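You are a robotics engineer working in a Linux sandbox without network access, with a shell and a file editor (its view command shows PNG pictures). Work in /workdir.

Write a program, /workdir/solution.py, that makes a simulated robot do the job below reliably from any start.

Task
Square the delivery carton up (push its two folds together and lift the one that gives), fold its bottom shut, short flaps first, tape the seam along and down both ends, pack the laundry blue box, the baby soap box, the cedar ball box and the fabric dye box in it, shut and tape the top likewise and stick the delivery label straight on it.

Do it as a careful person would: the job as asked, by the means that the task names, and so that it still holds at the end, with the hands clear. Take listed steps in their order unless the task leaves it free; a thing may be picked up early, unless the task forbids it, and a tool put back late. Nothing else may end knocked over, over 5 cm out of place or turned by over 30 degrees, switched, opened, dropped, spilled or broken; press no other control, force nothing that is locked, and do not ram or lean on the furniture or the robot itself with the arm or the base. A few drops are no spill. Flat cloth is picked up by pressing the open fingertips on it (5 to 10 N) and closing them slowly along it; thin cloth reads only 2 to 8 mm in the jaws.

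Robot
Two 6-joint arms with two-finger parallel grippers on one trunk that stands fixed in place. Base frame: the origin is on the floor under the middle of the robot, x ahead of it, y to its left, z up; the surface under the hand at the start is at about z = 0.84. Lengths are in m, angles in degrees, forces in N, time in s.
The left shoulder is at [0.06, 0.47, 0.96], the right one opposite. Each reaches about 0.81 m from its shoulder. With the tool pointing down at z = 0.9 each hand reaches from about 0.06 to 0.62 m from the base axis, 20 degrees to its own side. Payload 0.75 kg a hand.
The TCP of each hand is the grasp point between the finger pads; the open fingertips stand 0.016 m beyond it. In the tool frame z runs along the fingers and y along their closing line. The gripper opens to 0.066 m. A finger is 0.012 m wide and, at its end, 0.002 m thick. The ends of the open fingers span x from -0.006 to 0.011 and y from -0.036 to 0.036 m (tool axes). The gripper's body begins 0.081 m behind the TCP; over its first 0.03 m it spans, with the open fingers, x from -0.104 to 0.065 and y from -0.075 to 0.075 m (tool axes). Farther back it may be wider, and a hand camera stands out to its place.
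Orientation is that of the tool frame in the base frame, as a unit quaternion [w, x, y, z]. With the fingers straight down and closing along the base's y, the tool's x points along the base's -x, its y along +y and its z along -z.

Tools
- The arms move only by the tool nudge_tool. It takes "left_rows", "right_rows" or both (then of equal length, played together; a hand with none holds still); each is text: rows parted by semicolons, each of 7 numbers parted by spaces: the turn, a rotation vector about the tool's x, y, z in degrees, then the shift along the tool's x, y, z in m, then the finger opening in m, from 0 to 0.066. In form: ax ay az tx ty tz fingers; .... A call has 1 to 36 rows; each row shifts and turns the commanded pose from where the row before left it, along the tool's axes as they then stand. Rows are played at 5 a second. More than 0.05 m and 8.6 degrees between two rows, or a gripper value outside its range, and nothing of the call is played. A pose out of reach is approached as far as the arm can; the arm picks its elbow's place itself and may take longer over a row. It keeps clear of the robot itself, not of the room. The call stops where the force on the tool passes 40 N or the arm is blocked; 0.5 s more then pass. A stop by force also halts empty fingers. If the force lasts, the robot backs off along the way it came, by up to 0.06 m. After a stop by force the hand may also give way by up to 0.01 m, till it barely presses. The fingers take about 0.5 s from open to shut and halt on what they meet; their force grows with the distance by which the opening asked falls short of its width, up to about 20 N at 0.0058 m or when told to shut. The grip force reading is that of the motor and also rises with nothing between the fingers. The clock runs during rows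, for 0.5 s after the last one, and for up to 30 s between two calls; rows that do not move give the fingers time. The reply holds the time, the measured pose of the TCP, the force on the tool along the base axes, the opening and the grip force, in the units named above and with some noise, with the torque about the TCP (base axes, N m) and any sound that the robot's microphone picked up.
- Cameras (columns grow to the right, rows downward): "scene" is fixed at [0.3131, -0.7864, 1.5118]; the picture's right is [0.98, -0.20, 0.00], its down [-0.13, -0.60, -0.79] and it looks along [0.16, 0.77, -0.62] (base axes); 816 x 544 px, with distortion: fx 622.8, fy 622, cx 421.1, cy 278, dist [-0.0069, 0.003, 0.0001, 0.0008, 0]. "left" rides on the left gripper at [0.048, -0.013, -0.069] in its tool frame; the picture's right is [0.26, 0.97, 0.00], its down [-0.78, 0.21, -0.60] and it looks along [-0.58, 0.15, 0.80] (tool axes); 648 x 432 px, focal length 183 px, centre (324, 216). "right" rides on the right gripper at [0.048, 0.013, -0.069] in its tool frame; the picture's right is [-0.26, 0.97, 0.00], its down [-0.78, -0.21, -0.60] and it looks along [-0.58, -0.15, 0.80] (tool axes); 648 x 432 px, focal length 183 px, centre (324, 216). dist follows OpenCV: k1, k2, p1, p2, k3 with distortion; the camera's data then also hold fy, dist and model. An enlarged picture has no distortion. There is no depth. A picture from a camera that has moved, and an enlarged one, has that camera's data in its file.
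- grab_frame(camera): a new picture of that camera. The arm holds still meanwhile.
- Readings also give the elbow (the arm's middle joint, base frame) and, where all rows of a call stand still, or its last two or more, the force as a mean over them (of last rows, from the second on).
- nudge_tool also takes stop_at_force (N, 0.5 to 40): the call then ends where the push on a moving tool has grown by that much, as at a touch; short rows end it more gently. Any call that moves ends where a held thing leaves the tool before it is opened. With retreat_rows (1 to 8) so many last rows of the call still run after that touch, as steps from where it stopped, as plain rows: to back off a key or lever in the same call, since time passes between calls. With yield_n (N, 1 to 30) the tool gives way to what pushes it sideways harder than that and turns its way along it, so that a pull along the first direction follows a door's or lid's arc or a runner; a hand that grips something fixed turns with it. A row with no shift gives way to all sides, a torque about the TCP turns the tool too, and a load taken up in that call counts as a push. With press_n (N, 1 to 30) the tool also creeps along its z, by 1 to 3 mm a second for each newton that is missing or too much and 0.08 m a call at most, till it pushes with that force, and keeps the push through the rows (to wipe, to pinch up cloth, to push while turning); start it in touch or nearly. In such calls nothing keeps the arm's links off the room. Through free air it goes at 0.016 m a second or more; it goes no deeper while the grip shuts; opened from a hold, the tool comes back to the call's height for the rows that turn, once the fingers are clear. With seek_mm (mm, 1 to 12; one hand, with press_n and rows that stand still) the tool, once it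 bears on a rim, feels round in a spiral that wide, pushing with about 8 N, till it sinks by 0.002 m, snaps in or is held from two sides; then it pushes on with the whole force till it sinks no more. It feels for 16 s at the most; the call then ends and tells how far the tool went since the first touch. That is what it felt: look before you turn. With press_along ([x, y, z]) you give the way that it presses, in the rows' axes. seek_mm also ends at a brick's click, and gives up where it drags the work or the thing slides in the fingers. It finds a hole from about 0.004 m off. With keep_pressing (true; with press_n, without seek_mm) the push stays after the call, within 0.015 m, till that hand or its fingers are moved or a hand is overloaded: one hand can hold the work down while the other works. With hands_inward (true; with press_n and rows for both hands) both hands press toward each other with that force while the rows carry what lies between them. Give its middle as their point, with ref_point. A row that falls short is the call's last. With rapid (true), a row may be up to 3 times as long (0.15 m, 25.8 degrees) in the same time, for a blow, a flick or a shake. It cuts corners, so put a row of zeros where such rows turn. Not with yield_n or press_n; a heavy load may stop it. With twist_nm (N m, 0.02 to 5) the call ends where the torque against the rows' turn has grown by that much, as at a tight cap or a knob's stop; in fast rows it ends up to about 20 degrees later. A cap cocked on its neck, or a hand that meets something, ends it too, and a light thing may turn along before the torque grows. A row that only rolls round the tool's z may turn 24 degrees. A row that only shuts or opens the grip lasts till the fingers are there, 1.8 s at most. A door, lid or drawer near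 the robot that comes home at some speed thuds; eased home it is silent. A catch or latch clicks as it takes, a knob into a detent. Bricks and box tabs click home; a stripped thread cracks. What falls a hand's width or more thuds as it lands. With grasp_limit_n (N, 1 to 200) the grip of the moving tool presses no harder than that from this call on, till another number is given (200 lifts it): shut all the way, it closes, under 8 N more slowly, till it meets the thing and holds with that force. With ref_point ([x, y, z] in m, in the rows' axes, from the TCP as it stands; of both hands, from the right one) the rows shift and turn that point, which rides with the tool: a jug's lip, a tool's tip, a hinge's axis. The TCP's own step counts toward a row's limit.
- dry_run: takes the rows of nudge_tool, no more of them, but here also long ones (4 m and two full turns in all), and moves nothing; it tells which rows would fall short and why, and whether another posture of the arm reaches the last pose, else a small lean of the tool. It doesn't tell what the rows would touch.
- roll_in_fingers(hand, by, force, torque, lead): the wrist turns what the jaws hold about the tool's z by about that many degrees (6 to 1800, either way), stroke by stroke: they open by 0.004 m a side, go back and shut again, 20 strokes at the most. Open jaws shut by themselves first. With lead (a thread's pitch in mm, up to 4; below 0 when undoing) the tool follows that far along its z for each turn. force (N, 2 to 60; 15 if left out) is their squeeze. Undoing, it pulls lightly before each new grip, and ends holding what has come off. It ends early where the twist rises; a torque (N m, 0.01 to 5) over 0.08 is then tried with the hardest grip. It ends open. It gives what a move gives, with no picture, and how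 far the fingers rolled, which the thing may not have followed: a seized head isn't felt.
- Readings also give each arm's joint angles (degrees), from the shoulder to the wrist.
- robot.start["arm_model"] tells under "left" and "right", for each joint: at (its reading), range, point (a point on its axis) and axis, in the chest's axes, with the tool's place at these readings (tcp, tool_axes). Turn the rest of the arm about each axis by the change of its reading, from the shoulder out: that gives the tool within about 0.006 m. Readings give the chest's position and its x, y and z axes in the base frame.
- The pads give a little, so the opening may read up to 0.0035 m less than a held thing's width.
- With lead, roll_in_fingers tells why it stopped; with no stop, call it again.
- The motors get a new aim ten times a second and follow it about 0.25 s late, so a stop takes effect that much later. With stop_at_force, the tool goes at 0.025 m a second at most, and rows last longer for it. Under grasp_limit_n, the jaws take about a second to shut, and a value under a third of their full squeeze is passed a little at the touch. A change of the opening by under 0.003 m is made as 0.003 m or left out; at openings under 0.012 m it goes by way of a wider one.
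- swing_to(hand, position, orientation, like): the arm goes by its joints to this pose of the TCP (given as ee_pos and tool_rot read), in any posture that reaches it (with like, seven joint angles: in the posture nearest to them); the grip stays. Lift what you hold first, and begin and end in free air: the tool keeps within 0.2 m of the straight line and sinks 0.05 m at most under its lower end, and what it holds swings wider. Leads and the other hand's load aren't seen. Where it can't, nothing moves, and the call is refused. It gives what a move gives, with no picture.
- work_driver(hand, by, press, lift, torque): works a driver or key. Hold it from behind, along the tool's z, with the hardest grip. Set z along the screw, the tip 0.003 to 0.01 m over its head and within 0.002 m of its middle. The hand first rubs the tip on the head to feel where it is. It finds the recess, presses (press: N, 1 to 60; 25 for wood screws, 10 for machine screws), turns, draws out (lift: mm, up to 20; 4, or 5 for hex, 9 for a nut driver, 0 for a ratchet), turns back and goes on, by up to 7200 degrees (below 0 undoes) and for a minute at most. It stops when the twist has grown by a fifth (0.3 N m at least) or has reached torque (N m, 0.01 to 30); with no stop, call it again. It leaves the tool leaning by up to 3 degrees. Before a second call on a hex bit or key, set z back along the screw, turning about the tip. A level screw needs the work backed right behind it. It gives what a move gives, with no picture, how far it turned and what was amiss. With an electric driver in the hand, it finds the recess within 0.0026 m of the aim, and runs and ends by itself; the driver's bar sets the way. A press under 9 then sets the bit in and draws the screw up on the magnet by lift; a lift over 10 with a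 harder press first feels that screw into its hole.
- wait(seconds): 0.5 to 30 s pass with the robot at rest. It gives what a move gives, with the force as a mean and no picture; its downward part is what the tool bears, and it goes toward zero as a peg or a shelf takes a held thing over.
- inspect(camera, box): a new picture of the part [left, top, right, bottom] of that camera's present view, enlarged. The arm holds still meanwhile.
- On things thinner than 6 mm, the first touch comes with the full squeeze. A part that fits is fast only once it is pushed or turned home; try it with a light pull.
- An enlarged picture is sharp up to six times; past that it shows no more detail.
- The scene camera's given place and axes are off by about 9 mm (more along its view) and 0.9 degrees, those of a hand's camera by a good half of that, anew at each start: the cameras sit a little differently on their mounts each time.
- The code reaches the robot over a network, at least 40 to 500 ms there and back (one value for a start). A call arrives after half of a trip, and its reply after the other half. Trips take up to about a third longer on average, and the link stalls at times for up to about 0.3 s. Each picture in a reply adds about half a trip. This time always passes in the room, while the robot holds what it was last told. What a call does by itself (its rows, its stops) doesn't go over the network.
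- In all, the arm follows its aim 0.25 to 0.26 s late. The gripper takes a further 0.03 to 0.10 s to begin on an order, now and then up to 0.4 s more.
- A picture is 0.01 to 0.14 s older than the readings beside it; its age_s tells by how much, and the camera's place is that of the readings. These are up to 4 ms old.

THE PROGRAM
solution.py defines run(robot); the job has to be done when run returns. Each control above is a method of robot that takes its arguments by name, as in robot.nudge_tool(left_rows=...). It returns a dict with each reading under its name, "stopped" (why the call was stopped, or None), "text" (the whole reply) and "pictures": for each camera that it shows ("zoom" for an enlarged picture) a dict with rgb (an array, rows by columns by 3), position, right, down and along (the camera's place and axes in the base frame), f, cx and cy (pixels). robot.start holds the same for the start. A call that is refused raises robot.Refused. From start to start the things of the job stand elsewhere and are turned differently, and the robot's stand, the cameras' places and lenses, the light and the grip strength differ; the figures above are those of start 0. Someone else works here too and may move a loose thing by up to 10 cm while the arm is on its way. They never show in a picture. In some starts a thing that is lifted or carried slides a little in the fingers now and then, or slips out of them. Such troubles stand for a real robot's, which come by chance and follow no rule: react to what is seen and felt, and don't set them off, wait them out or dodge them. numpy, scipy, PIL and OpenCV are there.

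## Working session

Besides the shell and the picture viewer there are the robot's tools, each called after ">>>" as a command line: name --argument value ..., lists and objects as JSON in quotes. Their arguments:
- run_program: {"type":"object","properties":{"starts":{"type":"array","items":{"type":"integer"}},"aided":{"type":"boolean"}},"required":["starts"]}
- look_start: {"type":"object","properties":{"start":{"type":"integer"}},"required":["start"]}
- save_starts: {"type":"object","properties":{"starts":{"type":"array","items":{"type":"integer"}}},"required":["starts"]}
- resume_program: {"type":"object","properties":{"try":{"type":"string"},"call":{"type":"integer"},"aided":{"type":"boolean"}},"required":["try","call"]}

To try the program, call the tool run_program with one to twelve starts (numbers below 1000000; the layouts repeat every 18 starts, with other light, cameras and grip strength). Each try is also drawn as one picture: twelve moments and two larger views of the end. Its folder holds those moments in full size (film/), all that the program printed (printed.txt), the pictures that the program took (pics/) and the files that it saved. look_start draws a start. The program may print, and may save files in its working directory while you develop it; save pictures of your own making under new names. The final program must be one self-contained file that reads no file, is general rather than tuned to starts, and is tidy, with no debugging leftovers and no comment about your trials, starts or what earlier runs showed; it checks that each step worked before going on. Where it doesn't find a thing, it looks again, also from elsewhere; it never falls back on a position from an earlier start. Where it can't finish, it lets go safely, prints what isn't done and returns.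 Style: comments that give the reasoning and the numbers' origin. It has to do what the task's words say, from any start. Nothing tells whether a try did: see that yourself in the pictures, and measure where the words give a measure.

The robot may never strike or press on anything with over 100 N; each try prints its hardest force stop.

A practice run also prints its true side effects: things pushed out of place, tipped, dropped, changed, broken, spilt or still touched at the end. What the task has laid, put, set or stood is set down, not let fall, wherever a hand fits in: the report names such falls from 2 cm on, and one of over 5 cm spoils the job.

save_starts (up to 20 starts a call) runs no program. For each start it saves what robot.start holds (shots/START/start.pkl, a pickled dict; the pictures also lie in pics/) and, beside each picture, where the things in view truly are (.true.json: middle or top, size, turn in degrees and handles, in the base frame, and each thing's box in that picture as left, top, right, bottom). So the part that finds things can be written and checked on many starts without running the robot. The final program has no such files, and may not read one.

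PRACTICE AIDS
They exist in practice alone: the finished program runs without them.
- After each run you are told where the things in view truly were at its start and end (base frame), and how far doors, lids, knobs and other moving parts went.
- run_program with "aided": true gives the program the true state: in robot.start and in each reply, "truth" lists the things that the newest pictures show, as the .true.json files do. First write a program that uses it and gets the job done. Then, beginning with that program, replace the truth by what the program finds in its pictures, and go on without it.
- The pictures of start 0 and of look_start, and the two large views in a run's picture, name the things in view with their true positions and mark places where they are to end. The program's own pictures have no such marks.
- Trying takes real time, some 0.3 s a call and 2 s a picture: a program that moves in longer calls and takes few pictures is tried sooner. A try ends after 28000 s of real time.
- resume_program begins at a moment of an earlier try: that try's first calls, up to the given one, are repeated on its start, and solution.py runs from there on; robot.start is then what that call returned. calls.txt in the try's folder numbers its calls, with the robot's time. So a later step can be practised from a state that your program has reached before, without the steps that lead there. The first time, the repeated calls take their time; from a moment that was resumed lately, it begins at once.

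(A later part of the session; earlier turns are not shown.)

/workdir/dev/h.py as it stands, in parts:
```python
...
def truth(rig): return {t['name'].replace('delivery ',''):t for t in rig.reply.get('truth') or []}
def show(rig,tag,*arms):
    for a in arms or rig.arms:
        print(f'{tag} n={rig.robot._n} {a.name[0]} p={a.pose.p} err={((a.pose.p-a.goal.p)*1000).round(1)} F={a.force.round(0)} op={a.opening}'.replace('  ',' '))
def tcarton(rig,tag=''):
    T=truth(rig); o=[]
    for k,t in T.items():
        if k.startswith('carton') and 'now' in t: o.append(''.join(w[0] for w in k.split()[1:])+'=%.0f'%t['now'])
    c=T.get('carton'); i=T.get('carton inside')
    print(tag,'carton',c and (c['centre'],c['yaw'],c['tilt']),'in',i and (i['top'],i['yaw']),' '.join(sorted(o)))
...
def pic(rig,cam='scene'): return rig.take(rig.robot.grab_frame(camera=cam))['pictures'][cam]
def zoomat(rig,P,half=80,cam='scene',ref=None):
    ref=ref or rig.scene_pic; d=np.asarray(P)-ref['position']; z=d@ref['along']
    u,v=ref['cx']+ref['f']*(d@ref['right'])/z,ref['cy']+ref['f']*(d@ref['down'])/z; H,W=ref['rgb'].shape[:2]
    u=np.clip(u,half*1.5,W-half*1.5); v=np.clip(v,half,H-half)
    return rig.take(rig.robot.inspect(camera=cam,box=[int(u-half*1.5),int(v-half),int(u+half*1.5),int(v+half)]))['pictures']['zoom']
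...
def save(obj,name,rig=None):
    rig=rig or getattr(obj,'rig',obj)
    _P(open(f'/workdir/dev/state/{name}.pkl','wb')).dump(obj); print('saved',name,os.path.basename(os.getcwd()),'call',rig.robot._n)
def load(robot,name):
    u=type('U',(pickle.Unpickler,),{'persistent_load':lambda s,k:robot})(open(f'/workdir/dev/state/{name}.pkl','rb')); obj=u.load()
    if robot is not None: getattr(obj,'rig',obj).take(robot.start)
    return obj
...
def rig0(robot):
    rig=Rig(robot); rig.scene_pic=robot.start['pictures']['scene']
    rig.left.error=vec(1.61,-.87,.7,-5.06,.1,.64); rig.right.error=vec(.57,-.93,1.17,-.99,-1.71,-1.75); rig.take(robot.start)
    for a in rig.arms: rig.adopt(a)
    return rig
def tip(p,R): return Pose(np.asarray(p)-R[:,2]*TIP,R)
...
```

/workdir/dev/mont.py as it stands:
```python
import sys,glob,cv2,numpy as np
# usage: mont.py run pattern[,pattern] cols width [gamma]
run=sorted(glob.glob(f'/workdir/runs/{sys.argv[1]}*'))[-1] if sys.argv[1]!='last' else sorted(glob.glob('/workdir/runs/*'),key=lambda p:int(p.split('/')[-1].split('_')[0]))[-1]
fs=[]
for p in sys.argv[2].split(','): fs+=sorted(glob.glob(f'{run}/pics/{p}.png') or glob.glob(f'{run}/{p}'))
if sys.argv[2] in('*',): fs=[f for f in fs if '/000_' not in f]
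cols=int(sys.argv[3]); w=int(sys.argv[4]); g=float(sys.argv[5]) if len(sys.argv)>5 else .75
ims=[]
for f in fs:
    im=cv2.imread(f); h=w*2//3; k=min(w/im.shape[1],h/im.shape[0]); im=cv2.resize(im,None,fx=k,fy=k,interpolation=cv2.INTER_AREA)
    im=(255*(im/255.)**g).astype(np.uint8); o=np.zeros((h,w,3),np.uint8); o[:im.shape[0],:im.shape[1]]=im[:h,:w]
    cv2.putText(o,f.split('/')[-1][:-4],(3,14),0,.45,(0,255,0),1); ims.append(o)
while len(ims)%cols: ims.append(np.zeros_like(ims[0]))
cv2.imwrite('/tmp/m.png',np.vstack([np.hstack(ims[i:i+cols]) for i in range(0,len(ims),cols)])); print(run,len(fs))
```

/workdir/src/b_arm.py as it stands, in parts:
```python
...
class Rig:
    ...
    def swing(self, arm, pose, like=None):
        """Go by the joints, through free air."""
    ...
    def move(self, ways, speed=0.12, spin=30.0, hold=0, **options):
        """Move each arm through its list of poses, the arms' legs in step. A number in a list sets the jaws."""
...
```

>>> resume_program --try "013_start0" --call 13 --aided true

```text
start 0: the program crashed; ended at 20 s after 3 calls; force stops 0; side effects: pc carton front bottom is still touched; picture: runs/023_start0/film.png
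truly, at the start (base frame, m): laundry blue box middle [0.439, 0.193, 0.869], turned -89.0 degrees; delivery carton inside top [0.4, -0.115, 0.918], turned -90.0 degrees; baby soap box middle [0.442, 0.083, 0.868], turned -89.0 degrees; cedar ball box middle [0.354, 0.191, 0.87], turned -89.0 degrees; fabric dye box middle [0.357, 0.081, 0.867], turned -89.0 degrees; delivery label middle [0.566, 0.141, 0.926], turned -89.0 degrees; delivery carton left bottom flap middle [0.36, -0.08, 0.848], turned to 0.0 degrees (shut 90.0, open 0.0); goods board middle [0.486, 0.139, 0.845], turned -89.0 degrees; delivery carton front bottom flap middle [0.356, -0.115, 0.842], turned to 0.0 degrees (shut 90.0, open 0.0); delivery carton left wall middle [0.445, -0.08, 0.848], turned to 2.0 degrees (shut 90.0, open 0.0); delivery carton back bottom flap middle [0.356, -0.265, 0.851], turned to 0.0 degrees (shut 90.0, open 0.0); label feeder middle [0.592, 0.142, 0.888], turned -89.0 degrees; delivery carton right bottom flap middle [0.36, -0.3, 0.844], turned to -0.0 degrees (shut 90.0, open 0.0); delivery carton back wall middle [0.445, -0.265, 0.851], turned to 178.0 degrees (shut 90.0, open 0.0); delivery carton left top flap middle [0.53, -0.08, 0.848], turned to 0.0 degrees (shut 90.0, open 0.0); delivery carton front top flap middle [0.534, -0.115, 0.842], turned to 0.0 degrees (shut 90.0, open 0.0)
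truly, at the end (base frame, m): delivery carton middle [0.469, -0.091, 0.842], turned -92.0 degrees; laundry blue box middle [0.439, 0.193, 0.869], turned -89.0 degrees; baby soap box middle [0.442, 0.083, 0.868], turned -89.0 degrees; cedar ball box middle [0.354, 0.191, 0.87], turned -89.0 degrees; fabric dye box middle [0.357, 0.081, 0.867], turned -89.0 degrees; delivery label middle [0.566, 0.141, 0.926], turned -89.0 degrees; delivery carton front bottom flap middle [0.38, -0.088, 0.842], turned to -0.0 degrees (shut 90.0, open 0.0); delivery carton left bottom flap middle [0.385, -0.051, 0.862], turned to -0.3 degrees (shut 90.0, open 0.0); delivery carton right wall middle [0.463, -0.274, 0.858], turned to 12.6 degrees (shut 90.0, open 0.0); delivery carton right bottom flap middle [0.378, -0.271, 0.858], turned to -0.0 degrees (shut 90.0, open 0.0); delivery carton back wall middle [0.464, -0.237, 0.878], turned to 167.4 degrees (shut 90.0, open 0.0); delivery carton left wall middle [0.47, -0.053, 0.862], turned to 12.6 degrees (shut 90.0, open 0.0); delivery carton back bottom flap middle [0.375, -0.234, 0.878], turned to 0.0 degrees (shut 90.0, open 0.0); red tape gun middle [0.463, -0.471, 0.88], turned 4.0 degrees; delivery carton right top flap middle [0.548, -0.277, 0.858], turned to -0.0 degrees (shut 90.0, open 0.0); tape gun board middle [0.463, -0.473, 0.845], turned -86.0 degrees
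truly, parts that move: delivery carton left bottom flap turns from 90 (shut) to 0 (open) degrees: 0 at the start, -0.3 to 0 on the way, -0.3 at the end; delivery carton front bottom flap turns from 90 (shut) to 0 (open) degrees: 0 at the start, -0.2 to 0 on the way, -0 at the end; delivery carton left wall turns from 90 (shut) to 0 (open) degrees: 2 at the start, 2 to 47 on the way, 12.6 at the end; delivery carton back bottom flap turns from 90 (shut) to 0 (open) degrees: 0 at the start, 0 to 0 on the way, 0 at the end; delivery carton right bottom flap turns from 90 (shut) to 0 (open) degrees: -0 at the start, -0 to -0 on the way, -0 at the end; delivery carton back wall turns from 90 (shut) to 0 (open) degrees: 178 at the start, 133 to 178 on the way, 167.4 at the end; delivery carton left top flap turns from 90 (shut) to 0 (open) degrees: 0 at the start, 0 to 0 on the way, 0 at the end; delivery carton front top flap turns from 90 (shut) to 0 (open) degrees: 0 at the start, 0 to 0 on the way, 0 at the end
let go carton ([0.445, -0.099, 0.849], -89.0, 4) in None bbf=0 btf=0 bw=145 fbf=-0 lbf=-0 lw=35 rbf=-0 rtf=-0 rw=35
deep carton ([0.469, -0.091, 0.842], -92.0, 0) in None bbf=0 btf=0 bw=167 fbf=-0 lbf=-0 lw=13 rbf=-0 rtf=-0 rw=13
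Traceback (most recent call last):
  File "solution.py", line 10, in run
    g.move({R:at(45,-.004)}); g.move({R:at(45,-.064),L:L.goal-.06*Y},speed=.04); show(g,'shift'); pic(g); tcarton(g); save(g,'sqdeep')
                              ~~~~~~^^^^^^^^^^^^^^^^^^^^^^^^^^^^^^^^^^^^^^^^^^^
  File "/workdir/src/b_arm.py", line 226, in move
    steps = [{arm: self.rows(arm, [paths[arm][min(k, len(paths[arm]) - 1)]]) for arm in ways}
                   ~~~~~~~~~^^^^^^^^^^^^^^^^^^^^^^^^^^^^^^^^^^^^^^^^^^^^^^^^
  File "/workdir/src/b_arm.py", line 191, in rows
    raise Trouble(f'the {arm.name} hand cannot reach {pose.p.round(3)}')
a_geom.Trouble: the left hand cannot reach [ 0.341 -0.129  0.846]
```

```bash
cd /workdir; ls runs/010_start0 runs/012_start0; for r in 010 011 012; do echo == $r; cat runs/${r}_start0/solution.py 2>/dev/null | head -30; cut -c1-170 runs/${r}_start0/printed.txt | head -40; done
```

```text
runs/010_start0:
calls.txt
film
film.png
pics
printed.txt
solution.py

runs/012_start0:
calls.txt
film
film.png
pics
printed.txt
solution.py
== 010
import sys; sys.path.insert(0,'/workdir/dev')
from h import *
def run(robot):
    g=rig0(robot); L,R=g.arms
    RL=aim(-15,65); RR=aim(90,75)
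    g.swing(R,tip((.41,-.385,.95),RR)); g.swing(L,tip((.41,.012,.95),RL))
    g.move({L:(tip((.41,.010,.865),RL),0.0),R:(tip((.41,-.384,.865),RR),0.0)}); show(g,'hover'); g.settle(L,R); show(g,'settled')
    g.move({L:tip((.41,.010,.8415),RL),R:tip((.41,-.384,.8415),RR)},speed=.04); show(g,'down')
    g.move({L:tip((.41,-.003,.8415),RL),R:tip((.41,-.368,.8415),RR)},speed=.03); show(g,'in'); pic(g); tcarton(g)
    def at(a): return tip((.41,-.225-.143*cosd(a),.8415+.143*sind(a)),RR)
    for a0,a1 in ((0,15),(15,45),(45,90),(90,111)):
        g.move({R:[at(a) for a in np.arange(a0,a1+.1,3)]},speed=.06); show(g,str(a1),R); tcarton(g)
        if a1>20: pic(g); tcarton(g)
        if a1==90: save(g,'sq90')
    g.move({R:[at(a) for a in np.arange(110,50,-3)]},speed=.06); pic(g); tcarton(g)
hover n=4 l p=[0.402 0.013 0.88 ] err=[-1.2 1.6 0.1] F=[0. 0. 5.] op=0.0
hover n=4 r p=[ 0.411 -0.389 0.879] err=[ 0.7 -1. -1.5] F=[ 2. -0. 5.] op=0.0
settled n=7 l p=[0.405 0.01 0.881] err=[ 1.2 -1.6 1.5] F=[ 6. -12. -3.] op=0.0
settled n=7 r p=[ 0.409 -0.388 0.881] err=[-0.5 -0.2 0.2] F=[ 1. 0. -6.] op=0.0
down n=8 l p=[0.404 0.011 0.861] err=[ 0.4 -0.4 5.2] F=[-1. -2. 10.] op=0.0
down n=8 r p=[ 0.41 -0.388 0.861] err=[0.5 0.5 3.8] F=[1. 0. 9.] op=0.0
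in n=9 l p=[0.407 0.002 0.861] err=[3.8 3. 5.4] F=[-10. 22.  6.] op=0.0
in n=9 r p=[ 0.412 -0.375 0.86 ] err=[ 1.6 -3.2 2.7] F=[-12. -7.  3.] op=0.0
 carton None in ([0.403, -0.11, 0.919], -90.0) bbf=0 bw=178 fbf=0 lbf=0 lw=2 rbf=-0 rtf=-0 rw=2
15 n=11 r p=[ 0.411 -0.374 0.893] err=[ 0.9 -6.7 -0.8] F=[-1. -7. -8.] op=0.0
 carton None in ([0.403, -0.103, 0.928], -90.0) bbf=0 bw=178 fbf=0 lbf=0 lw=2 rbf=-0 rtf=-0 rw=2
45 n=12 r p=[ 0.416 -0.357 0.96 ] err=[ 6.3 -26.3  2.2] F=[ -2. -22. -2.] op=0.0
 carton None in ([0.407, -0.081, 0.946], -90.0) bbf=0 bw=178 fbf=0 lbf=0 ltf=0 lw=2 rbf=-0 rtf=-0 rw=2
 carton None in ([0.407, -0.081, 0.946], -90.0) bbf=0 bw=178 fbf=0 lbf=0 ltf=0 lw=2 rbf=-0 rtf=-0 rw=2
Traceback (most recent call last):
  File "solution.py", line 12, in run
    g.move({R:[at(a) for a in np.arange(a0,a1+.1,3)]},speed=.06); show(g,str(a1),R); tcarton(g)
    ~~~~~~^^^^^^^^^^^^^^^^^^^^^^^^^^^^^^^^^^^^^^^^^^^^^^^^^^^^^^
  File "/workdir/src/b_arm.py", line 243, in move
    raise Trouble(f'a move was stopped: {reply["stopped"]}')
a_geom.Trouble: a move was stopped: stopped in row 9 (right hand): the force on the tool passed its limit at 40 N (the readings are from after the stop); the commanded po
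== 011
import sys; sys.path.insert(0,'/workdir/dev')
from h import *
def run(robot):
    g=rig0(robot); L,R=g.arms
    for arm,at,Rm,d in ((L,(.385,-.005,.846),aim(-10,75),.035),(R,(.385,-.375,.848),aim(10,75),.035),(R,(.325,-.36,.848),aim(20,60),.035),(R,(.32,-.19,.848),aim(10,60),.03),(L,(.325,-.01,.846),aim(-10,60),.03)):
        P=Pose(vec(*at),Rm); P=P-Rm@vec(0.012,0,TIP+d)
        g.swing(arm,P+.08*Z); g.move({arm:P}); p=pic(g,arm.name); zoomat(g,at,45,arm.name,p); g.move({arm:P+.1*Z})
        if arm is L: g.swing(L,Pose((.3,.25,1.05),aim(0,90)))
== 012
import sys; sys.path.insert(0,'/workdir/dev')
from h import *
def run(robot):
    g=rig0(robot); L,R=g.arms
    def lw():
        T=truth(g); return [T[k]['now'] for k in ('carton left wall','carton right wall') if k in T]+[T[k]['centre'][2] for k in ('carton front bottom flap','carton back wall') if k in T]
    first=True
    for al,be in ((0,0),(6,-6),(12,-12),(6,6),(-6,-12)):
        RL=rot_x(-(19+al))@aim(0,80); RR=rot_x(19+be)@aim(0,80)
        T=truth(g); w=T['carton left wall']; y0=w['centre'][1]+.075; x0=w['centre'][0]-.035
        a=vec(x0,y0+.010,.843); b=vec(x0,y0-.37-.010,.843)
        if first: g.swing(R,tip(b+.1*Z,RR)); g.swing(L,tip(a+.1*Z,RL)); first=False
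        g.move({L:(tip(a+.03*Z,RL),0.0),R:(tip(b+.03*Z,RR),0.0)})
        g.move({L:tip(a,RL),R:tip(b,RR)},speed=.04); show(g,'down')
        try:
            g.move({L:tip(a-.010*Y,RL),R:tip(b+.028*Y,RR)},speed=.03); show(g,'in'); print(lw())
            for k in range(1,6):
                g.move({R:tip(b+.028*Y+.012*k*Z+.001*k*k*Y,RR)},speed=.02); print(al,be,k,lw(),R.force.round(0),end='|')
                if lw()[0]>6: break
        except Trouble as e: print(e)
        print(); pic(g)
        if lw()[0]>6: save(g,'sq'); show(g,'open'); return
        g.move({R:tip(b+.012*Y+.003*Z,RR)},speed=.05); g.move({L:[tip(a,RL),tip(a+.04*Z,RL)],R:[tip(b+.003*Z,RR),tip(b+.04*Z,RR)]}); pic(g)
down n=5 l p=[0.406 0.009 0.861] err=[-1.2 -1.6 3.3] F=[ 3. -3. 6.] op=0.0
down n=5 r p=[ 0.409 -0.392 0.858] err=[ 1.5 -1.6 0.4] F=[3. 0. 5.] op=0.0
in n=6 l p=[0.412 0.006 0.86 ] err=[4.8 5.9 1.9] F=[-11. 22.  3.] op=0.0
in n=6 r p=[ 0.41 -0.375 0.858] err=[ 2.9 -13.1  0.1] F=[-10. -14.  3.] op=0.0
[2.0, 2.0, 0.842, 0.851]
0 0 1 [2.0, 2.0, 0.845, 0.858] [ -3. -12. -10.]|0 0 2 [2.0, 2.0, 0.848, 0.866] [ -1. -14.  -9.]|0 0 3 [2.0, 2.0, 0.852, 0.875] [ -2. -19.  -7.]|0 0 4 [2.0, 2.0, 0.855, 0.
down n=17 l p=[0.411 0.011 0.869] err=[ 1.6 -1.8 11.7] F=[-1. -2. 11.] op=0.0
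down n=17 r p=[ 0.409 -0.387 0.859] err=[0.2 0.9 0.5] F=[2. 0. 6.] op=0.0
in n=18 l p=[0.411 0.006 0.862] err=[2.2 3.4 5.1] F=[-13. 19.  6.] op=0.0
in n=18 r p=[ 0.412 -0.376 0.858] err=[ 3.1 -16.5 -0.1] F=[-16. -22. 10.] op=0.0
[2.0, 2.0, 0.842, 0.851]
6 -6 1 [2.0, 2.0, 0.845, 0.857] [ -2. -15.  -8.]|6 -6 2 [2.0, 2.0, 0.848, 0.866] [ -1. -17.  -9.]|6 -6 3 [2.0, 2.0, 0.852, 0.874] [ -1. -22.  -7.]|6 -6 4 [2.0, 2.0, 0.855
down n=29 l p=[0.414 0.014 0.871] err=[ 2.4 -2.8 14.6] F=[ 1. -4. 13.] op=0.0
down n=29 r p=[ 0.411 -0.382 0.859] err=[-0.5 0.8 0. ] F=[3. 1. 6.] op=0.0
in n=30 l p=[0.412 0.006 0.866] err=[ 1.2 -1.3 9.3] F=[-10. 14.  7.] op=0.0
in n=30 r p=[ 0.412 -0.36  0.859] err=[ 1.2 -4.7 -0.1] F=[-11. -8.  2.] op=0.0
[2.0, 2.0, 0.842, 0.851]
12 -12 1 [2.0, 2.0, 0.845, 0.858] [ -2.  -4. -10.]|12 -12 2 [2.0, 2.0, 0.848, 0.867] [ 0. -7. -9.]|12 -12 3 [2.0, 2.0, 0.851, 0.874] [  0. -11. -10.]|12 -12 4 [2.0, 2.0, 
down n=41 l p=[0.419 0.031 0.877] err=[ 2. -5.9 20. ] F=[ 0. -3. 16.] op=0.0
down n=41 r p=[ 0.419 -0.367 0.858] err=[1.7 0.1 0.4] F=[ 4. -1. 7.] op=0.0
in n=42 l p=[0.419 0.022 0.869] err=[ 2.2 -4.7 11.6] F=[-8. 9. 7.] op=0.0
in n=42 r p=[ 0.421 -0.352 0.858] err=[ 3.9 -13.3  0.5] F=[-18. -21. 17.] op=0.0
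[2.0, 2.0, 0.842, 0.851]
6 6 1 [2.0, 2.0, 0.845, 0.857] [  2. -14.  -9.]|6 6 2 [2.0, 2.0, 0.849, 0.867] [  1. -14.  -8.]|6 6 3 [2.0, 2.0, 0.852, 0.876] [  2. -18.  -8.]|6 6 4 [2.0, 2.0, 0.855, 0.
down n=53 l p=[0.419 0.039 0.871] err=[ 2.6 -3.7 12.5] F=[ 2. -3. 14.] op=0.0
down n=53 r p=[ 0.417 -0.352 0.859] err=[0.5 0.5 0.1] F=[3. 1. 6.] op=0.0
in n=54 l p=[0.421 0.033 0.871] err=[ 5.3 0.3 12.6] F=[-9. 14. 9.] op=0.0
in n=54 r p=[ 0.422 -0.345 0.859] err=[ 5.7 -20.  0.4] F=[-11. -24.  4.] op=0.0
[2.0, 2.0, 0.842, 0.851]
-6 -12 1 [2.0, 2.0, 0.844, 0.857] [ -1. -20.  -8.]|-6 -12 2 [2.0, 2.0, 0.848, 0.865] [ -3. -21.  -8.]|-6 -12 3 [2.0, 2.0, 0.852, 0.874] [ -2. -24.  -7.]|-6 -12 4 [2.0, 2.
```

```bash
cd /workdir
cat > solution.py <<'E'
import sys; sys.path.insert(0,'/workdir/dev')
from h import *
def run(robot):
    g=rig0(robot); L,R=g.arms
    def lw():
        T=truth(g); return [T[k]['now'] for k in ('carton left wall','carton right wall') if k in T][:1]+[T[k]['centre'][2] for k in ('carton front bottom flap',) if k in T]
    RL=aim(-50,48,90); RR=aim(90,86)
    a=vec(.345,.004,.841); b=vec(.41,-.384,.843)
    g.swing(R,tip(b+.1*Z,RR)); g.swing(L,tip(a+.1*Z,RL))
    g.move({L:(tip(a+.03*Z,RL),0.0),R:(tip(b+.03*Z,RR),0.0)})
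    g.move({L:tip(a,RL),R:tip(b,RR)},speed=.04); show(g,'down'); pic(g); save(g,'folds')
    g.move({L:tip(a-.008*Y,RL),R:tip(b+.020*Y,RR)},speed=.03); show(g,'in'); print(lw()); p=pic(g,'left'); zoomat(g,a,45,'left',p)
    for k in range(1,7):
        g.move({R:tip(b+.020*Y+.012*k*Z+.0005*k*k*Y,RR)},speed=.02); print(k,lw(),((R.pose.p-R.goal.p)*1000).round(),R.force.round(0))
    pic(g); tcarton(g); show(g,'end')
E
```

```text
(no output)
```

>>> run_program --starts '[0]' --aided true

```text
start 0: the program ran to its end; ended at 18 s after 15 calls; force stops 0; side effects: pc carton front bottom is still touched; picture: runs/024_start0/film.png
truly, at the start (base frame, m): laundry blue box middle [0.439, 0.193, 0.869], turned -89.0 degrees; delivery carton inside top [0.4, -0.115, 0.918], turned -90.0 degrees; baby soap box middle [0.442, 0.083, 0.868], turned -89.0 degrees; cedar ball box middle [0.354, 0.191, 0.87], turned -89.0 degrees; fabric dye box middle [0.357, 0.081, 0.867], turned -89.0 degrees; delivery label middle [0.566, 0.141, 0.926], turned -89.0 degrees; delivery carton left bottom flap middle [0.36, -0.08, 0.848], turned to 0.0 degrees (shut 90.0, open 0.0); goods board middle [0.486, 0.139, 0.845], turned -89.0 degrees; delivery carton front bottom flap middle [0.356, -0.115, 0.842], turned to 0.0 degrees (shut 90.0, open 0.0); delivery carton left wall middle [0.445, -0.08, 0.848], turned to 2.0 degrees (shut 90.0, open 0.0); delivery carton back bottom flap middle [0.356, -0.265, 0.851], turned to 0.0 degrees (shut 90.0, open 0.0); label feeder middle [0.592, 0.142, 0.888], turned -89.0 degrees; delivery carton right bottom flap middle [0.36, -0.3, 0.844], turned to -0.0 degrees (shut 90.0, open 0.0); delivery carton back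 wall middle [0.445, -0.265, 0.851], turned to 178.0 degrees (shut 90.0, open 0.0); delivery carton left top flap middle [0.53, -0.08, 0.848], turned to 0.0 degrees (shut 90.0, open 0.0); delivery carton front top flap middle [0.534, -0.115, 0.842], turned to 0.0 degrees (shut 90.0, open 0.0)
truly, at the end (base frame, m): laundry blue box middle [0.439, 0.193, 0.869], turned -89.0 degrees; baby soap box middle [0.442, 0.083, 0.868], turned -89.0 degrees; cedar ball box middle [0.354, 0.191, 0.87], turned -89.0 degrees; fabric dye box middle [0.357, 0.081, 0.867], turned -89.0 degrees; delivery label middle [0.566, 0.141, 0.926], turned -89.0 degrees; delivery carton left bottom flap middle [0.339, -0.081, 0.848], turned to 0.0 degrees (shut 90.0, open 0.0); delivery carton right bottom flap middle [0.373, -0.298, 0.844], turned to -0.0 degrees (shut 90.0, open 0.0); delivery carton left wall middle [0.422, -0.067, 0.848], turned to 2.0 degrees (shut 90.0, open 0.0); delivery carton right wall middle [0.457, -0.285, 0.844], turned to 2.0 degrees (shut 90.0, open 0.0); delivery carton front bottom flap middle [0.34, -0.116, 0.842], turned to 0.0 degrees (shut 90.0, open 0.0); delivery carton back bottom flap middle [0.364, -0.264, 0.851], turned to 0.1 degrees (shut 90.0, open 0.0); delivery carton back wall middle [0.452, -0.25, 0.851], turned to 178.0 degrees (shut 90.0, open 0.0); red tape gun middle [0.463, -0.471, 0.88], turned 4.0 degrees; tape gun board middle [0.463, -0.473, 0.845], turned -86.0 degrees; delivery carton right top flap middle [0.541, -0.271, 0.844], turned to -0.1 degrees (shut 90.0, open 0.0); delivery carton left top flap middle [0.506, -0.054, 0.848], turned to 0.0 degrees (shut 90.0, open 0.0)
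truly, parts that move: delivery carton left bottom flap turns from 90 (shut) to 0 (open) degrees: 0 at the start, 0 to 0 on the way, 0 at the end; delivery carton front bottom flap turns from 90 (shut) to 0 (open) degrees: 0 at the start, 0 to 0 on the way, 0 at the end; delivery carton left wall turns from 90 (shut) to 0 (open) degrees: 2 at the start, 2 to 2 on the way, 2 at the end; delivery carton back bottom flap turns from 90 (shut) to 0 (open) degrees: 0 at the start, 0 to 0.1 on the way, 0.1 at the end; delivery carton right bottom flap turns from 90 (shut) to 0 (open) degrees: -0 at the start, -0 to -0 on the way, -0 at the end; delivery carton back wall turns from 90 (shut) to 0 (open) degrees: 178 at the start, 178 to 178 on the way, 178 at the end; delivery carton left top flap turns from 90 (shut) to 0 (open) degrees: 0 at the start, 0 to 0 on the way, 0 at the end; delivery carton front top flap turns from 90 (shut) to 0 (open) degrees: 0 at the start, 0 to 0 on the way, 0 at the end
down n=5 l p=[0.336 0.011 0.857] err=[-1.8 -1.7 4.3] F=[-1. -0. 7.] op=0.0
down n=5 r p=[ 0.411 -0.386 0.86 ] err=[ 1.4 -1.1 1. ] F=[2. 0. 6.] op=0.0
saved folds 024_start0 call 6
in n=7 l p=[0.339 0.005 0.855] err=[1.2 1. 2.3] F=[-5. 14. 6.] op=0.0
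in n=7 r p=[ 0.411 -0.369 0.859] err=[ 0.9 -3.4 -0.3] F=[-11. -8. -1.] op=0.0
[2.0, 0.842]
1 [2.0, 0.846] [ 0. -4. -0.] [-0. -4. -9.]
2 [2.0, 0.842] [-0. -1.  0.] [-1. -0. -9.]
3 [2.0, 0.842] [ 0.  1. -0.] [-1. -1. -8.]
4 [2.0, 0.842] [ 0. -1.  0.] [-1. -1. -9.]
5 [2.0, 0.842] [ 0. -0. -1.] [-0. -0. -8.]
6 [2.0, 0.842] [-1. -1. -0.] [-0. -1. -9.]
 carton None in ([0.384, -0.109, 0.918], -81.0) bbf=0 bw=178 fbf=0 lbf=0 lw=2 rbf=-0 rtf=-0 rw=2
end n=16 l p=[0.339 0.003 0.855] err=[ 1. -1.5 2. ] F=[-2. 7. 3.] op=0.0
end n=16 r p=[ 0.409 -0.348 0.931] err=[-0.7 -1. -0.2] F=[-0. -1. -9.] op=0.0
```

```bash
cd /workdir; python3 dev/mont.py last '*' 4 480 0.8
```

```text
/workdir/runs/024_start0 4
```

View /tmp/m.png

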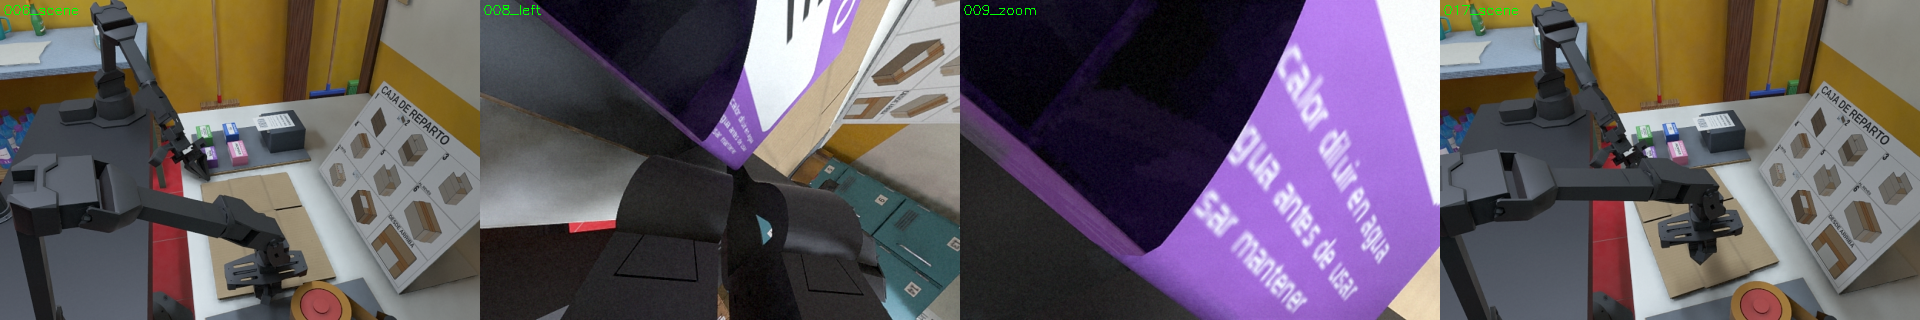

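```bash
cd /workdir; python3 - <<'E'
import json,glob,numpy as np
for s in range(18):
    T={}
    for f in glob.glob(f'shots/{s}/pics/*.true.json'):
        for t in json.load(open(f))['things']: T[t['name']]=t
    c=T['delivery carton inside']; o=np.array(c['top'][:2])
    def rel(n):
        t=T.get(n); return '      -      ' if not t else '%4d %4d %4d'%(*((np.array(t['centre'][:2])-o)*1000).round(),t['yaw'])
    cam=json.load(open(f'shots/{s}/pics/000_scene.json'))['position']
    print('%2d'%s,(o-[.4,-.115]).round(3),c['yaw'],'|goods',rel('goods board'),'|gunb',rel('tape gun board'),'|gun',rel('red tape gun'),'|cam',np.round(cam,2))
E
```

```text
 0 [0. 0.] -90.0 |goods   86  254  -89 |gunb       -       |gun       -       |cam [ 0.31 -0.79  1.51]
 1 [0. 0.] -90.0 |goods   72  259  -90 |gunb       -       |gun       -       |cam [ 0.28 -0.63  1.66]
 2 [0.05 0.05] -90.0 |goods   84  260  -90 |gunb       -       |gun       -       |cam [ 0.06 -0.78  1.86]
 3 [0.  0.1] -90.0 |goods   84  247  -90 |gunb       -       |gun       -       |cam [ 0.13 -0.54  1.6 ]
 4 [ 0.1  -0.05] -90.0 |goods       -       |gunb       -       |gun       -       |cam [ 0.33 -0.48  1.84]
 5 [0.   0.05] -90.0 |goods   80  260  -90 |gunb       -       |gun       -       |cam [ 0.22 -0.51  1.7 ]
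 6 [0.  0.1] -90.0 |goods   83  248  -88 |gunb       -       |gun       -       |cam [-0.04 -0.89  2.27]
 7 [0. 0.] -90.0 |goods   74  253  -91 |gunb       -       |gun       -       |cam [ 0.17 -0.67  1.6 ]
 8 [0. 0.] -90.0 |goods   80  260  -90 |gunb       -       |gun       -       |cam [ 0.24 -0.77  1.53]
 9 [0. 0.] -90.0 |goods   78  251  -91 |gunb       -       |gun       -       |cam [ 0.26 -0.76  1.5 ]
10 [0.05 0.05] -90.0 |goods   80  260  -90 |gunb       -       |gun       -       |cam [ 0.23 -0.73  1.47]
11 [-0.001  0.049] -90.0 |goods   75  249  -92 |gunb       -       |gun       -       |cam [ 0.1  -0.63  1.58]
12 [0. 0.] -90.0 |goods   80  260  -90 |gunb       -       |gun       -       |cam [ 0.21 -0.57  1.68]
13 [0. 0.] -90.0 |goods   80  260  -90 |gunb       -       |gun       -       |cam [ 0.22 -0.64  1.62]
14 [ 0.05 -0.05] -90.0 |goods       -       |gunb       -       |gun       -       |cam [ 0.35 -0.8   1.55]
15 [0.   0.05] -90.0 |goods   82  258  -90 |gunb       -       |gun       -       |cam [ 0.26 -0.54  1.69]
16 [0. 0.] -90.0 |goods   74  254  -92 |gunb       -       |gun       -       |cam [ 0.04 -0.99  1.72]
17 [0. 0.] -90.0 |goods   80  260  -90 |gunb       -       |gun       -       |cam [0.08 0.92 1.63]
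```

```bash
cd /workdir; cat > solution.py <<'E'
import sys; sys.path.insert(0,'/workdir/dev')
from h import *
def run(robot):
    g=rig0(robot); L,R=g.arms
    RL=aim(-20,41,90); RR=aim(90,68)
    a=vec(.312,-.105,.8455); c=vec(.43,-.26,.8525)
    g.swing(R,tip(c+.1*Z,RR)); g.swing(L,tip(a+.1*Z,RL))
    g.move({L:(tip(a+.02*Z,RL),0.0),R:(tip(c+.03*Z,RR),0.0)})
    g.move({L:tip(a,RL),R:tip(c-.012*Z,RR)},speed=.04); show(g,'down'); tcarton(g); p=pic(g,'left'); zoomat(g,a,45,'left',p); save(g,'wedge')
    for k in (.012,.02,.03):
        g.move({L:tip(a+k*X,RL)},speed=.02); show(g,str(k),L); tcarton(g); zoomat(g,a+k*X,45,'left',pic(g,'left'))
    g.move({L:tip(a+.03*X-.012*Z,RL)},speed=.02); show(g,'press',L)
    g.move({R:R.goal+.05*Z}); tcarton(g)
    g.move({L:L.goal-.015*X},speed=.02); show(g,'drag',L); tcarton(g)
    g.move({L:L.goal+.02*Y},speed=.02); show(g,'drag',L); tcarton(g); pic(g)
E
```

```text
(no output)
```

>>> run_program --starts '[0]' --aided true

```text
start 0: the program ran to its end; ended at 18 s after 20 calls; force stops 0; side effects: none; picture: runs/025_start0/film.png
truly, at the start (base frame, m): laundry blue box middle [0.439, 0.193, 0.869], turned -89.0 degrees; delivery carton inside top [0.4, -0.115, 0.918], turned -90.0 degrees; baby soap box middle [0.442, 0.083, 0.868], turned -89.0 degrees; cedar ball box middle [0.354, 0.191, 0.87], turned -89.0 degrees; fabric dye box middle [0.357, 0.081, 0.867], turned -89.0 degrees; delivery label middle [0.566, 0.141, 0.926], turned -89.0 degrees; delivery carton left bottom flap middle [0.36, -0.08, 0.848], turned to 0.0 degrees (shut 90.0, open 0.0); goods board middle [0.486, 0.139, 0.845], turned -89.0 degrees; delivery carton front bottom flap middle [0.356, -0.115, 0.842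], turned to 0.0 degrees (shut 90.0, open 0.0); delivery carton left wall middle [0.445, -0.08, 0.848], turned to 2.0 degrees (shut 90.0, open 0.0); delivery carton back bottom flap middle [0.356, -0.265, 0.851], turned to 0.0 degrees (shut 90.0, open 0.0); label feeder middle [0.592, 0.142, 0.888], turned -89.0 degrees; delivery carton right bottom flap middle [0.36, -0.3, 0.844], turned to -0.0 degrees (shut 90.0, open 0.0); delivery carton back wall middle [0.445, -0.265, 0.851], turned to 178.0 degrees (shut 90.0, open 0.0); delivery carton left top flap middle [0.53, -0.08, 0.848], turned to 0.0 degrees (shut 90.0, open 0.0); delivery carton front top flap middle [0.534, -0.115, 0.842], turned to 0.0 degrees (shut 90.0, open 0.0)
truly, at the end (base frame, m): laundry blue box middle [0.439, 0.193, 0.869], turned -89.0 degrees; delivery carton inside top [0.417, -0.112, 0.918], turned -95.0 degrees; baby soap box middle [0.442, 0.083, 0.868], turned -89.0 degrees; cedar ball box middle [0.354, 0.191, 0.87], turned -89.0 degrees; fabric dye box middle [0.357, 0.081, 0.867], turned -89.0 degrees; delivery label middle [0.566, 0.141, 0.926], turned -89.0 degrees; delivery carton back wall middle [0.447, -0.265, 0.851], turned to 178.0 degrees (shut 90.0, open 0.0); delivery carton front bottom flap middle [0.373, -0.108, 0.842], turned to 1.1 degrees (shut 90.0, open 0.0); delivery carton left bottom flap middle [0.38, -0.073, 0.849], turned to -0.7 degrees (shut 90.0, open 0.0); delivery carton right wall middle [0.444, -0.3, 0.844], turned to 2.0 degrees (shut 90.0, open 0.0); delivery carton back bottom flap middle [0.359, -0.257, 0.851], turned to 0.0 degrees (shut 90.0, open 0.0); delivery carton right bottom flap middle [0.359, -0.292, 0.844], turned to 0.1 degrees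 (shut 90.0, open 0.0); delivery carton back top flap middle [0.536, -0.273, 0.851], turned to 0.0 degrees (shut 90.0, open 0.0); delivery carton left wall middle [0.464, -0.081, 0.848], turned to 2.0 degrees (shut 90.0, open 0.0); delivery carton front top flap middle [0.55, -0.124, 0.842], turned to 0.0 degrees (shut 90.0, open 0.0); red tape gun middle [0.463, -0.471, 0.88], turned 4.0 degrees
truly, parts that move: delivery carton left bottom flap turns from 90 (shut) to 0 (open) degrees: 0 at the start, -0.7 to 0 on the way, -0.7 at the end; delivery carton front bottom flap turns from 90 (shut) to 0 (open) degrees: 0 at the start, 0 to 1.1 on the way, 1.1 at the end; delivery carton left wall turns from 90 (shut) to 0 (open) degrees: 2 at the start, 2 to 2 on the way, 2 at the end; delivery carton back bottom flap turns from 90 (shut) to 0 (open) degrees: 0 at the start, 0 to 0 on the way, 0 at the end; delivery carton right bottom flap turns from 90 (shut) to 0 (open) degrees: -0 at the start, -0 to 0.1 on the way, 0.1 at the end; delivery carton back wall turns from 90 (shut) to 0 (open) degrees: 178 at the start, 178 to 178 on the way, 178 at the end; delivery carton left top flap turns from 90 (shut) to 0 (open) degrees: 0 at the start, 0 to 0 on the way, 0 at the end; delivery carton front top flap turns from 90 (shut) to 0 (open) degrees: 0 at the start, 0 to 0 on the way, 0 at the end
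down n=5 l p=[ 0.298 -0.102 0.857] err=[-2.3 -0.8 0.6] F=[ 0. -3. 4.] op=0.0
down n=5 r p=[ 0.434 -0.266 0.871] err=[ 3.9 0.1 15.2] F=[-0. -5. 30.] op=0.0
 carton None in ([0.402, -0.116, 0.922], -90.0) bbf=0 btf=0 bw=178 fbf=0 ftf=0 lbf=0 lw=2 rbf=0 rtf=0 rw=2
saved wedge 025_start0 call 7
0.012 n=8 l p=[ 0.31 -0.102 0.856] err=[-3.1 -1.3 -0.1] F=[-6. 16. 3.] op=0.0
 carton None in ([0.403, -0.115, 0.922], -90.0) bbf=0 btf=0 bw=178 fbf=0 ftf=0 lbf=-0 lw=2 rbf=0 rtf=0 rw=2
0.02 n=11 l p=[ 0.311 -0.103 0.855] err=[-9.9 -2.3 -1.1] F=[-11. 22.  5.] op=0.0
 carton None in ([0.404, -0.115, 0.922], -90.0) bbf=0 btf=0 bw=178 fbf=0 ftf=0 lbf=-0 lw=2 rbf=0 rtf=0 rw=2
0.03 n=14 l p=[ 0.316 -0.105 0.855] err=[-14.9 -4.3 -1.2] F=[-13. 21.  4.] op=0.0
 carton None in ([0.409, -0.115, 0.922], -91.0) bbf=0 btf=0 bw=178 fbf=1 ftf=-0 lbf=-0 lw=2 rbf=0 rtf=0 rw=2
press n=17 l p=[ 0.318 -0.106 0.855] err=[-12.6 -5.2 10.7] F=[-15. 24. 14.] op=0.0
 carton None in ([0.414, -0.114, 0.92], -94.0) bbf=0 btf=0 bw=178 fbf=1 ftf=0 lbf=-1 lw=2 rbf=0 rtf=0 rw=2
drag n=19 l p=[ 0.319 -0.103 0.855] err=[ 3.3 -2.5 10.8] F=[ 5. -18. -3.] op=0.0
 carton None in ([0.417, -0.112, 0.918], -95.0) bbf=0 btf=0 bw=178 fbf=1 ftf=0 lbf=-1 lw=2 rbf=0 rtf=0 rw=2
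drag n=20 l p=[ 0.313 -0.086 0.855] err=[-2.3 -4.9 10.7] F=[ 2. -18. -2.] op=0.0
 carton None in ([0.417, -0.112, 0.918], -95.0) bbf=0 btf=0 bw=178 fbf=1 ftf=0 lbf=-1 lw=2 rbf=0 rtf=0 rw=2
```

```bash
cd /workdir; python3 dev/mont.py last '*zoom' 4 480 0.8
```

```text
/workdir/runs/025_start0 4
```

View /tmp/m.png

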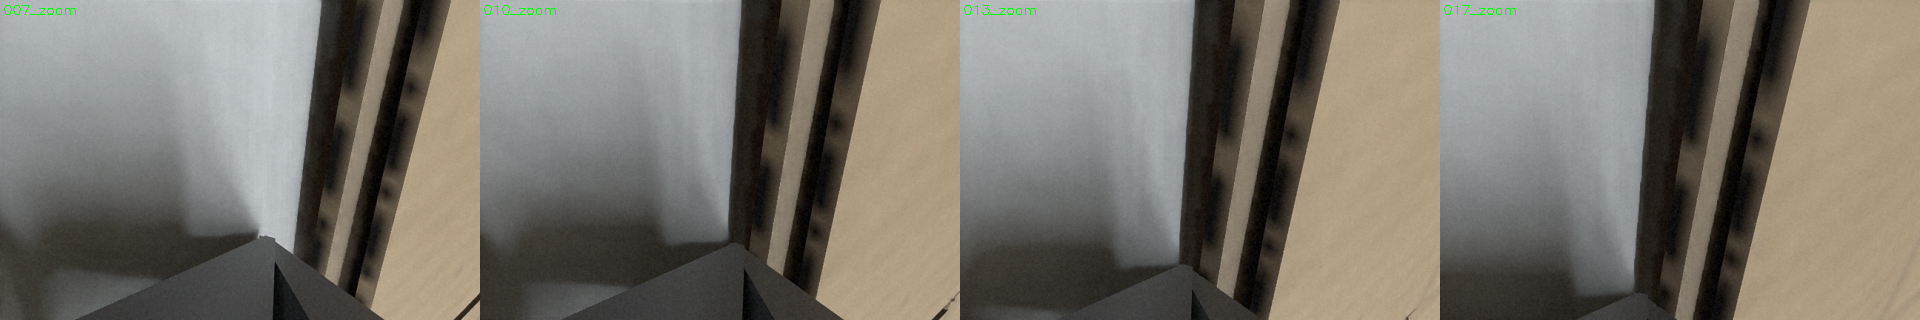

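```bash
cd /workdir; sed -i 's/c=vec(.43,-.26,.8525)/c=vec(.42,-.175,.8525)/; s/a=vec(.312,-.105,.8455)/a=vec(.312,-.115,.8465)/; s/c-.012\*Z/c-.008*Z/' solution.py
```

```text
(no output)
```

>>> run_program --starts '[0]' --aided true

```text
start 0: the program ran to its end; ended at 17 s after 20 calls; force stops 0; side effects: pc carton front bottom is still touched; picture: runs/026_start0/film.png
truly, at the start (base frame, m): laundry blue box middle [0.439, 0.193, 0.869], turned -89.0 degrees; delivery carton inside top [0.4, -0.115, 0.918], turned -90.0 degrees; baby soap box middle [0.442, 0.083, 0.868], turned -89.0 degrees; cedar ball box middle [0.354, 0.191, 0.87], turned -89.0 degrees; fabric dye box middle [0.357, 0.081, 0.867], turned -89.0 degrees; delivery label middle [0.566, 0.141, 0.926], turned -89.0 degrees; delivery carton left bottom flap middle [0.36, -0.08, 0.848], turned to 0.0 degrees (shut 90.0, open 0.0); goods board middle [0.486, 0.139, 0.845], turned -89.0 degrees; delivery carton front bottom flap middle [0.356, -0.115, 0.842], turned to 0.0 degrees (shut 90.0, open 0.0); delivery carton left wall middle [0.445, -0.08, 0.848], turned to 2.0 degrees (shut 90.0, open 0.0); delivery carton back bottom flap middle [0.356, -0.265, 0.851], turned to 0.0 degrees (shut 90.0, open 0.0); label feeder middle [0.592, 0.142, 0.888], turned -89.0 degrees; delivery carton right bottom flap middle [0.36, -0.3, 0.844], turned to -0.0 degrees (shut 90.0, open 0.0); delivery carton back wall middle [0.445, -0.265, 0.851], turned to 178.0 degrees (shut 90.0, open 0.0); delivery carton left top flap middle [0.53, -0.08, 0.848], turned to 0.0 degrees (shut 90.0, open 0.0); delivery carton front top flap middle [0.534, -0.115, 0.842], turned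 to 0.0 degrees (shut 90.0, open 0.0)
truly, at the end (base frame, m): laundry blue box middle [0.439, 0.193, 0.869], turned -89.0 degrees; delivery carton inside top [0.409, -0.112, 0.919], turned -91.0 degrees; cedar ball box middle [0.354, 0.191, 0.87], turned -89.0 degrees; delivery label middle [0.566, 0.141, 0.926], turned -89.0 degrees; delivery carton front bottom flap middle [0.365, -0.111, 0.842], turned to -0.2 degrees (shut 90.0, open 0.0); delivery carton left bottom flap middle [0.369, -0.076, 0.849], turned to -1.3 degrees (shut 90.0, open 0.0); delivery carton back wall middle [0.451, -0.263, 0.851], turned to 178.0 degrees (shut 90.0, open 0.0); delivery carton back bottom flap middle [0.362, -0.261, 0.851], turned to 0.0 degrees (shut 90.0, open 0.0); delivery carton left wall middle [0.454, -0.078, 0.848], turned to 2.0 degrees (shut 90.0, open 0.0); delivery carton right wall middle [0.451, -0.298, 0.844], turned to 2.0 degrees (shut 90.0, open 0.0); delivery carton right bottom flap middle [0.366, -0.297, 0.844], turned to -0.0 degrees (shut 90.0, open 0.0); delivery carton front top flap middle [0.543, -0.115, 0.842], turned to 0.1 degrees (shut 90.0, open 0.0); delivery carton back top flap middle [0.54, -0.264, 0.851], turned to 0.0 degrees (shut 90.0, open 0.0); delivery carton left top flap middle [0.539, -0.079, 0.848], turned to 0.0 degrees (shut 90.0, open 0.0); delivery carton right top flap middle [0.535, -0.299, 0.844], turned to -0.0 degrees (shut 90.0, open 0.0); goods board middle [0.486, 0.139, 0.845], turned -89.0 degrees
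truly, parts that move: delivery carton left bottom flap turns from 90 (shut) to 0 (open) degrees: 0 at the start, -6.9 to 0 on the way, -1.3 at the end; delivery carton front bottom flap turns from 90 (shut) to 0 (open) degrees: 0 at the start, -0.2 to 0.1 on the way, -0.2 at the end; delivery carton left wall turns from 90 (shut) to 0 (open) degrees: 2 at the start, 2 to 2.2 on the way, 2 at the end; delivery carton back bottom flap turns from 90 (shut) to 0 (open) degrees: 0 at the start, 0 to 0 on the way, 0 at the end; delivery carton right bottom flap turns from 90 (shut) to 0 (open) degrees: -0 at the start, -0 to -0 on the way, -0 at the end; delivery carton back wall turns from 90 (shut) to 0 (open) degrees: 178 at the start, 177.8 to 178 on the way, 178 at the end; delivery carton left top flap turns from 90 (shut) to 0 (open) degrees: 0 at the start, 0 to 0 on the way, 0 at the end; delivery carton front top flap turns from 90 (shut) to 0 (open) degrees: 0 at the start, 0 to 0.1 on the way, 0.1 at the end
down n=5 l p=[ 0.299 -0.11  0.858] err=[-1.8 0.6 0.9] F=[-0. 0. 4.] op=0.0
down n=5 r p=[ 0.423 -0.179 0.872] err=[ 3.4 1.5 13. ] F=[ 1. -2. 21.] op=0.0
 carton None in ([0.403, -0.112, 0.918], -90.0) bbf=0 btf=0 bw=178 fbf=0 ftf=0 lbf=0 ltf=0 lw=2 rbf=-0 rw=2
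saved wedge 026_start0 call 7
0.012 n=8 l p=[ 0.312 -0.112 0.859] err=[-0.5 -0.8 1.6] F=[-4. 16. 3.] op=0.0
 carton None in ([0.403, -0.112, 0.918], -90.0) bbf=0 btf=0 bw=178 fbf=0 ftf=0 lbf=0 ltf=0 lw=2 rbf=-0 rw=2
0.02 n=11 l p=[ 0.313 -0.113 0.858] err=[-7.3 -2.4 1.3] F=[-10. 22.  5.] op=0.0
 carton None in ([0.403, -0.112, 0.918], -90.0) bbf=0 btf=0 bw=178 fbf=0 ftf=0 lbf=-0 ltf=0 lw=2 rbf=-0 rw=2
0.03 n=14 l p=[ 0.316 -0.116 0.858] err=[-14.2 -4.7  1.3] F=[-13. 22.  6.] op=0.0
 carton None in ([0.405, -0.113, 0.918], -90.0) bbf=0 btf=0 bw=178 fbf=0 ftf=0 lbf=-2 ltf=0 lw=2 rbf=-0 rw=2
press n=17 l p=[ 0.32 -0.119 0.858] err=[-11.  -7.6 12.9] F=[-9. 3. 11.] op=0.0
 carton None in ([0.409, -0.114, 0.919], -91.0) bbf=0 btf=0 bw=178 fbf=-0 ftf=0 lbf=-6 ltf=0 lw=2 rbf=-0 rw=2
drag n=19 l p=[ 0.317 -0.114 0.858] err=[ 1.8 -2.7 13.3] F=[ 5. -18. -1.] op=0.0
 carton None in ([0.409, -0.112, 0.919], -91.0) bbf=0 btf=0 bw=178 fbf=-0 ftf=0 lbf=-1 ltf=0 lw=2 rbf=-0 rw=2
drag n=20 l p=[ 0.316 -0.094 0.858] err=[ 0.8 -3.1 13. ] F=[ 2. -18. -2.] op=0.0
 carton None in ([0.409, -0.112, 0.919], -91.0) bbf=0 btf=0 bw=178 fbf=-0 ftf=0 lbf=-1 ltf=0 lw=2 rbf=-0 rw=2
```

```bash
cd /workdir; python3 dev/mont.py last '*zoom' 4 480 0.8
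```

```text
/workdir/runs/026_start0 4
```

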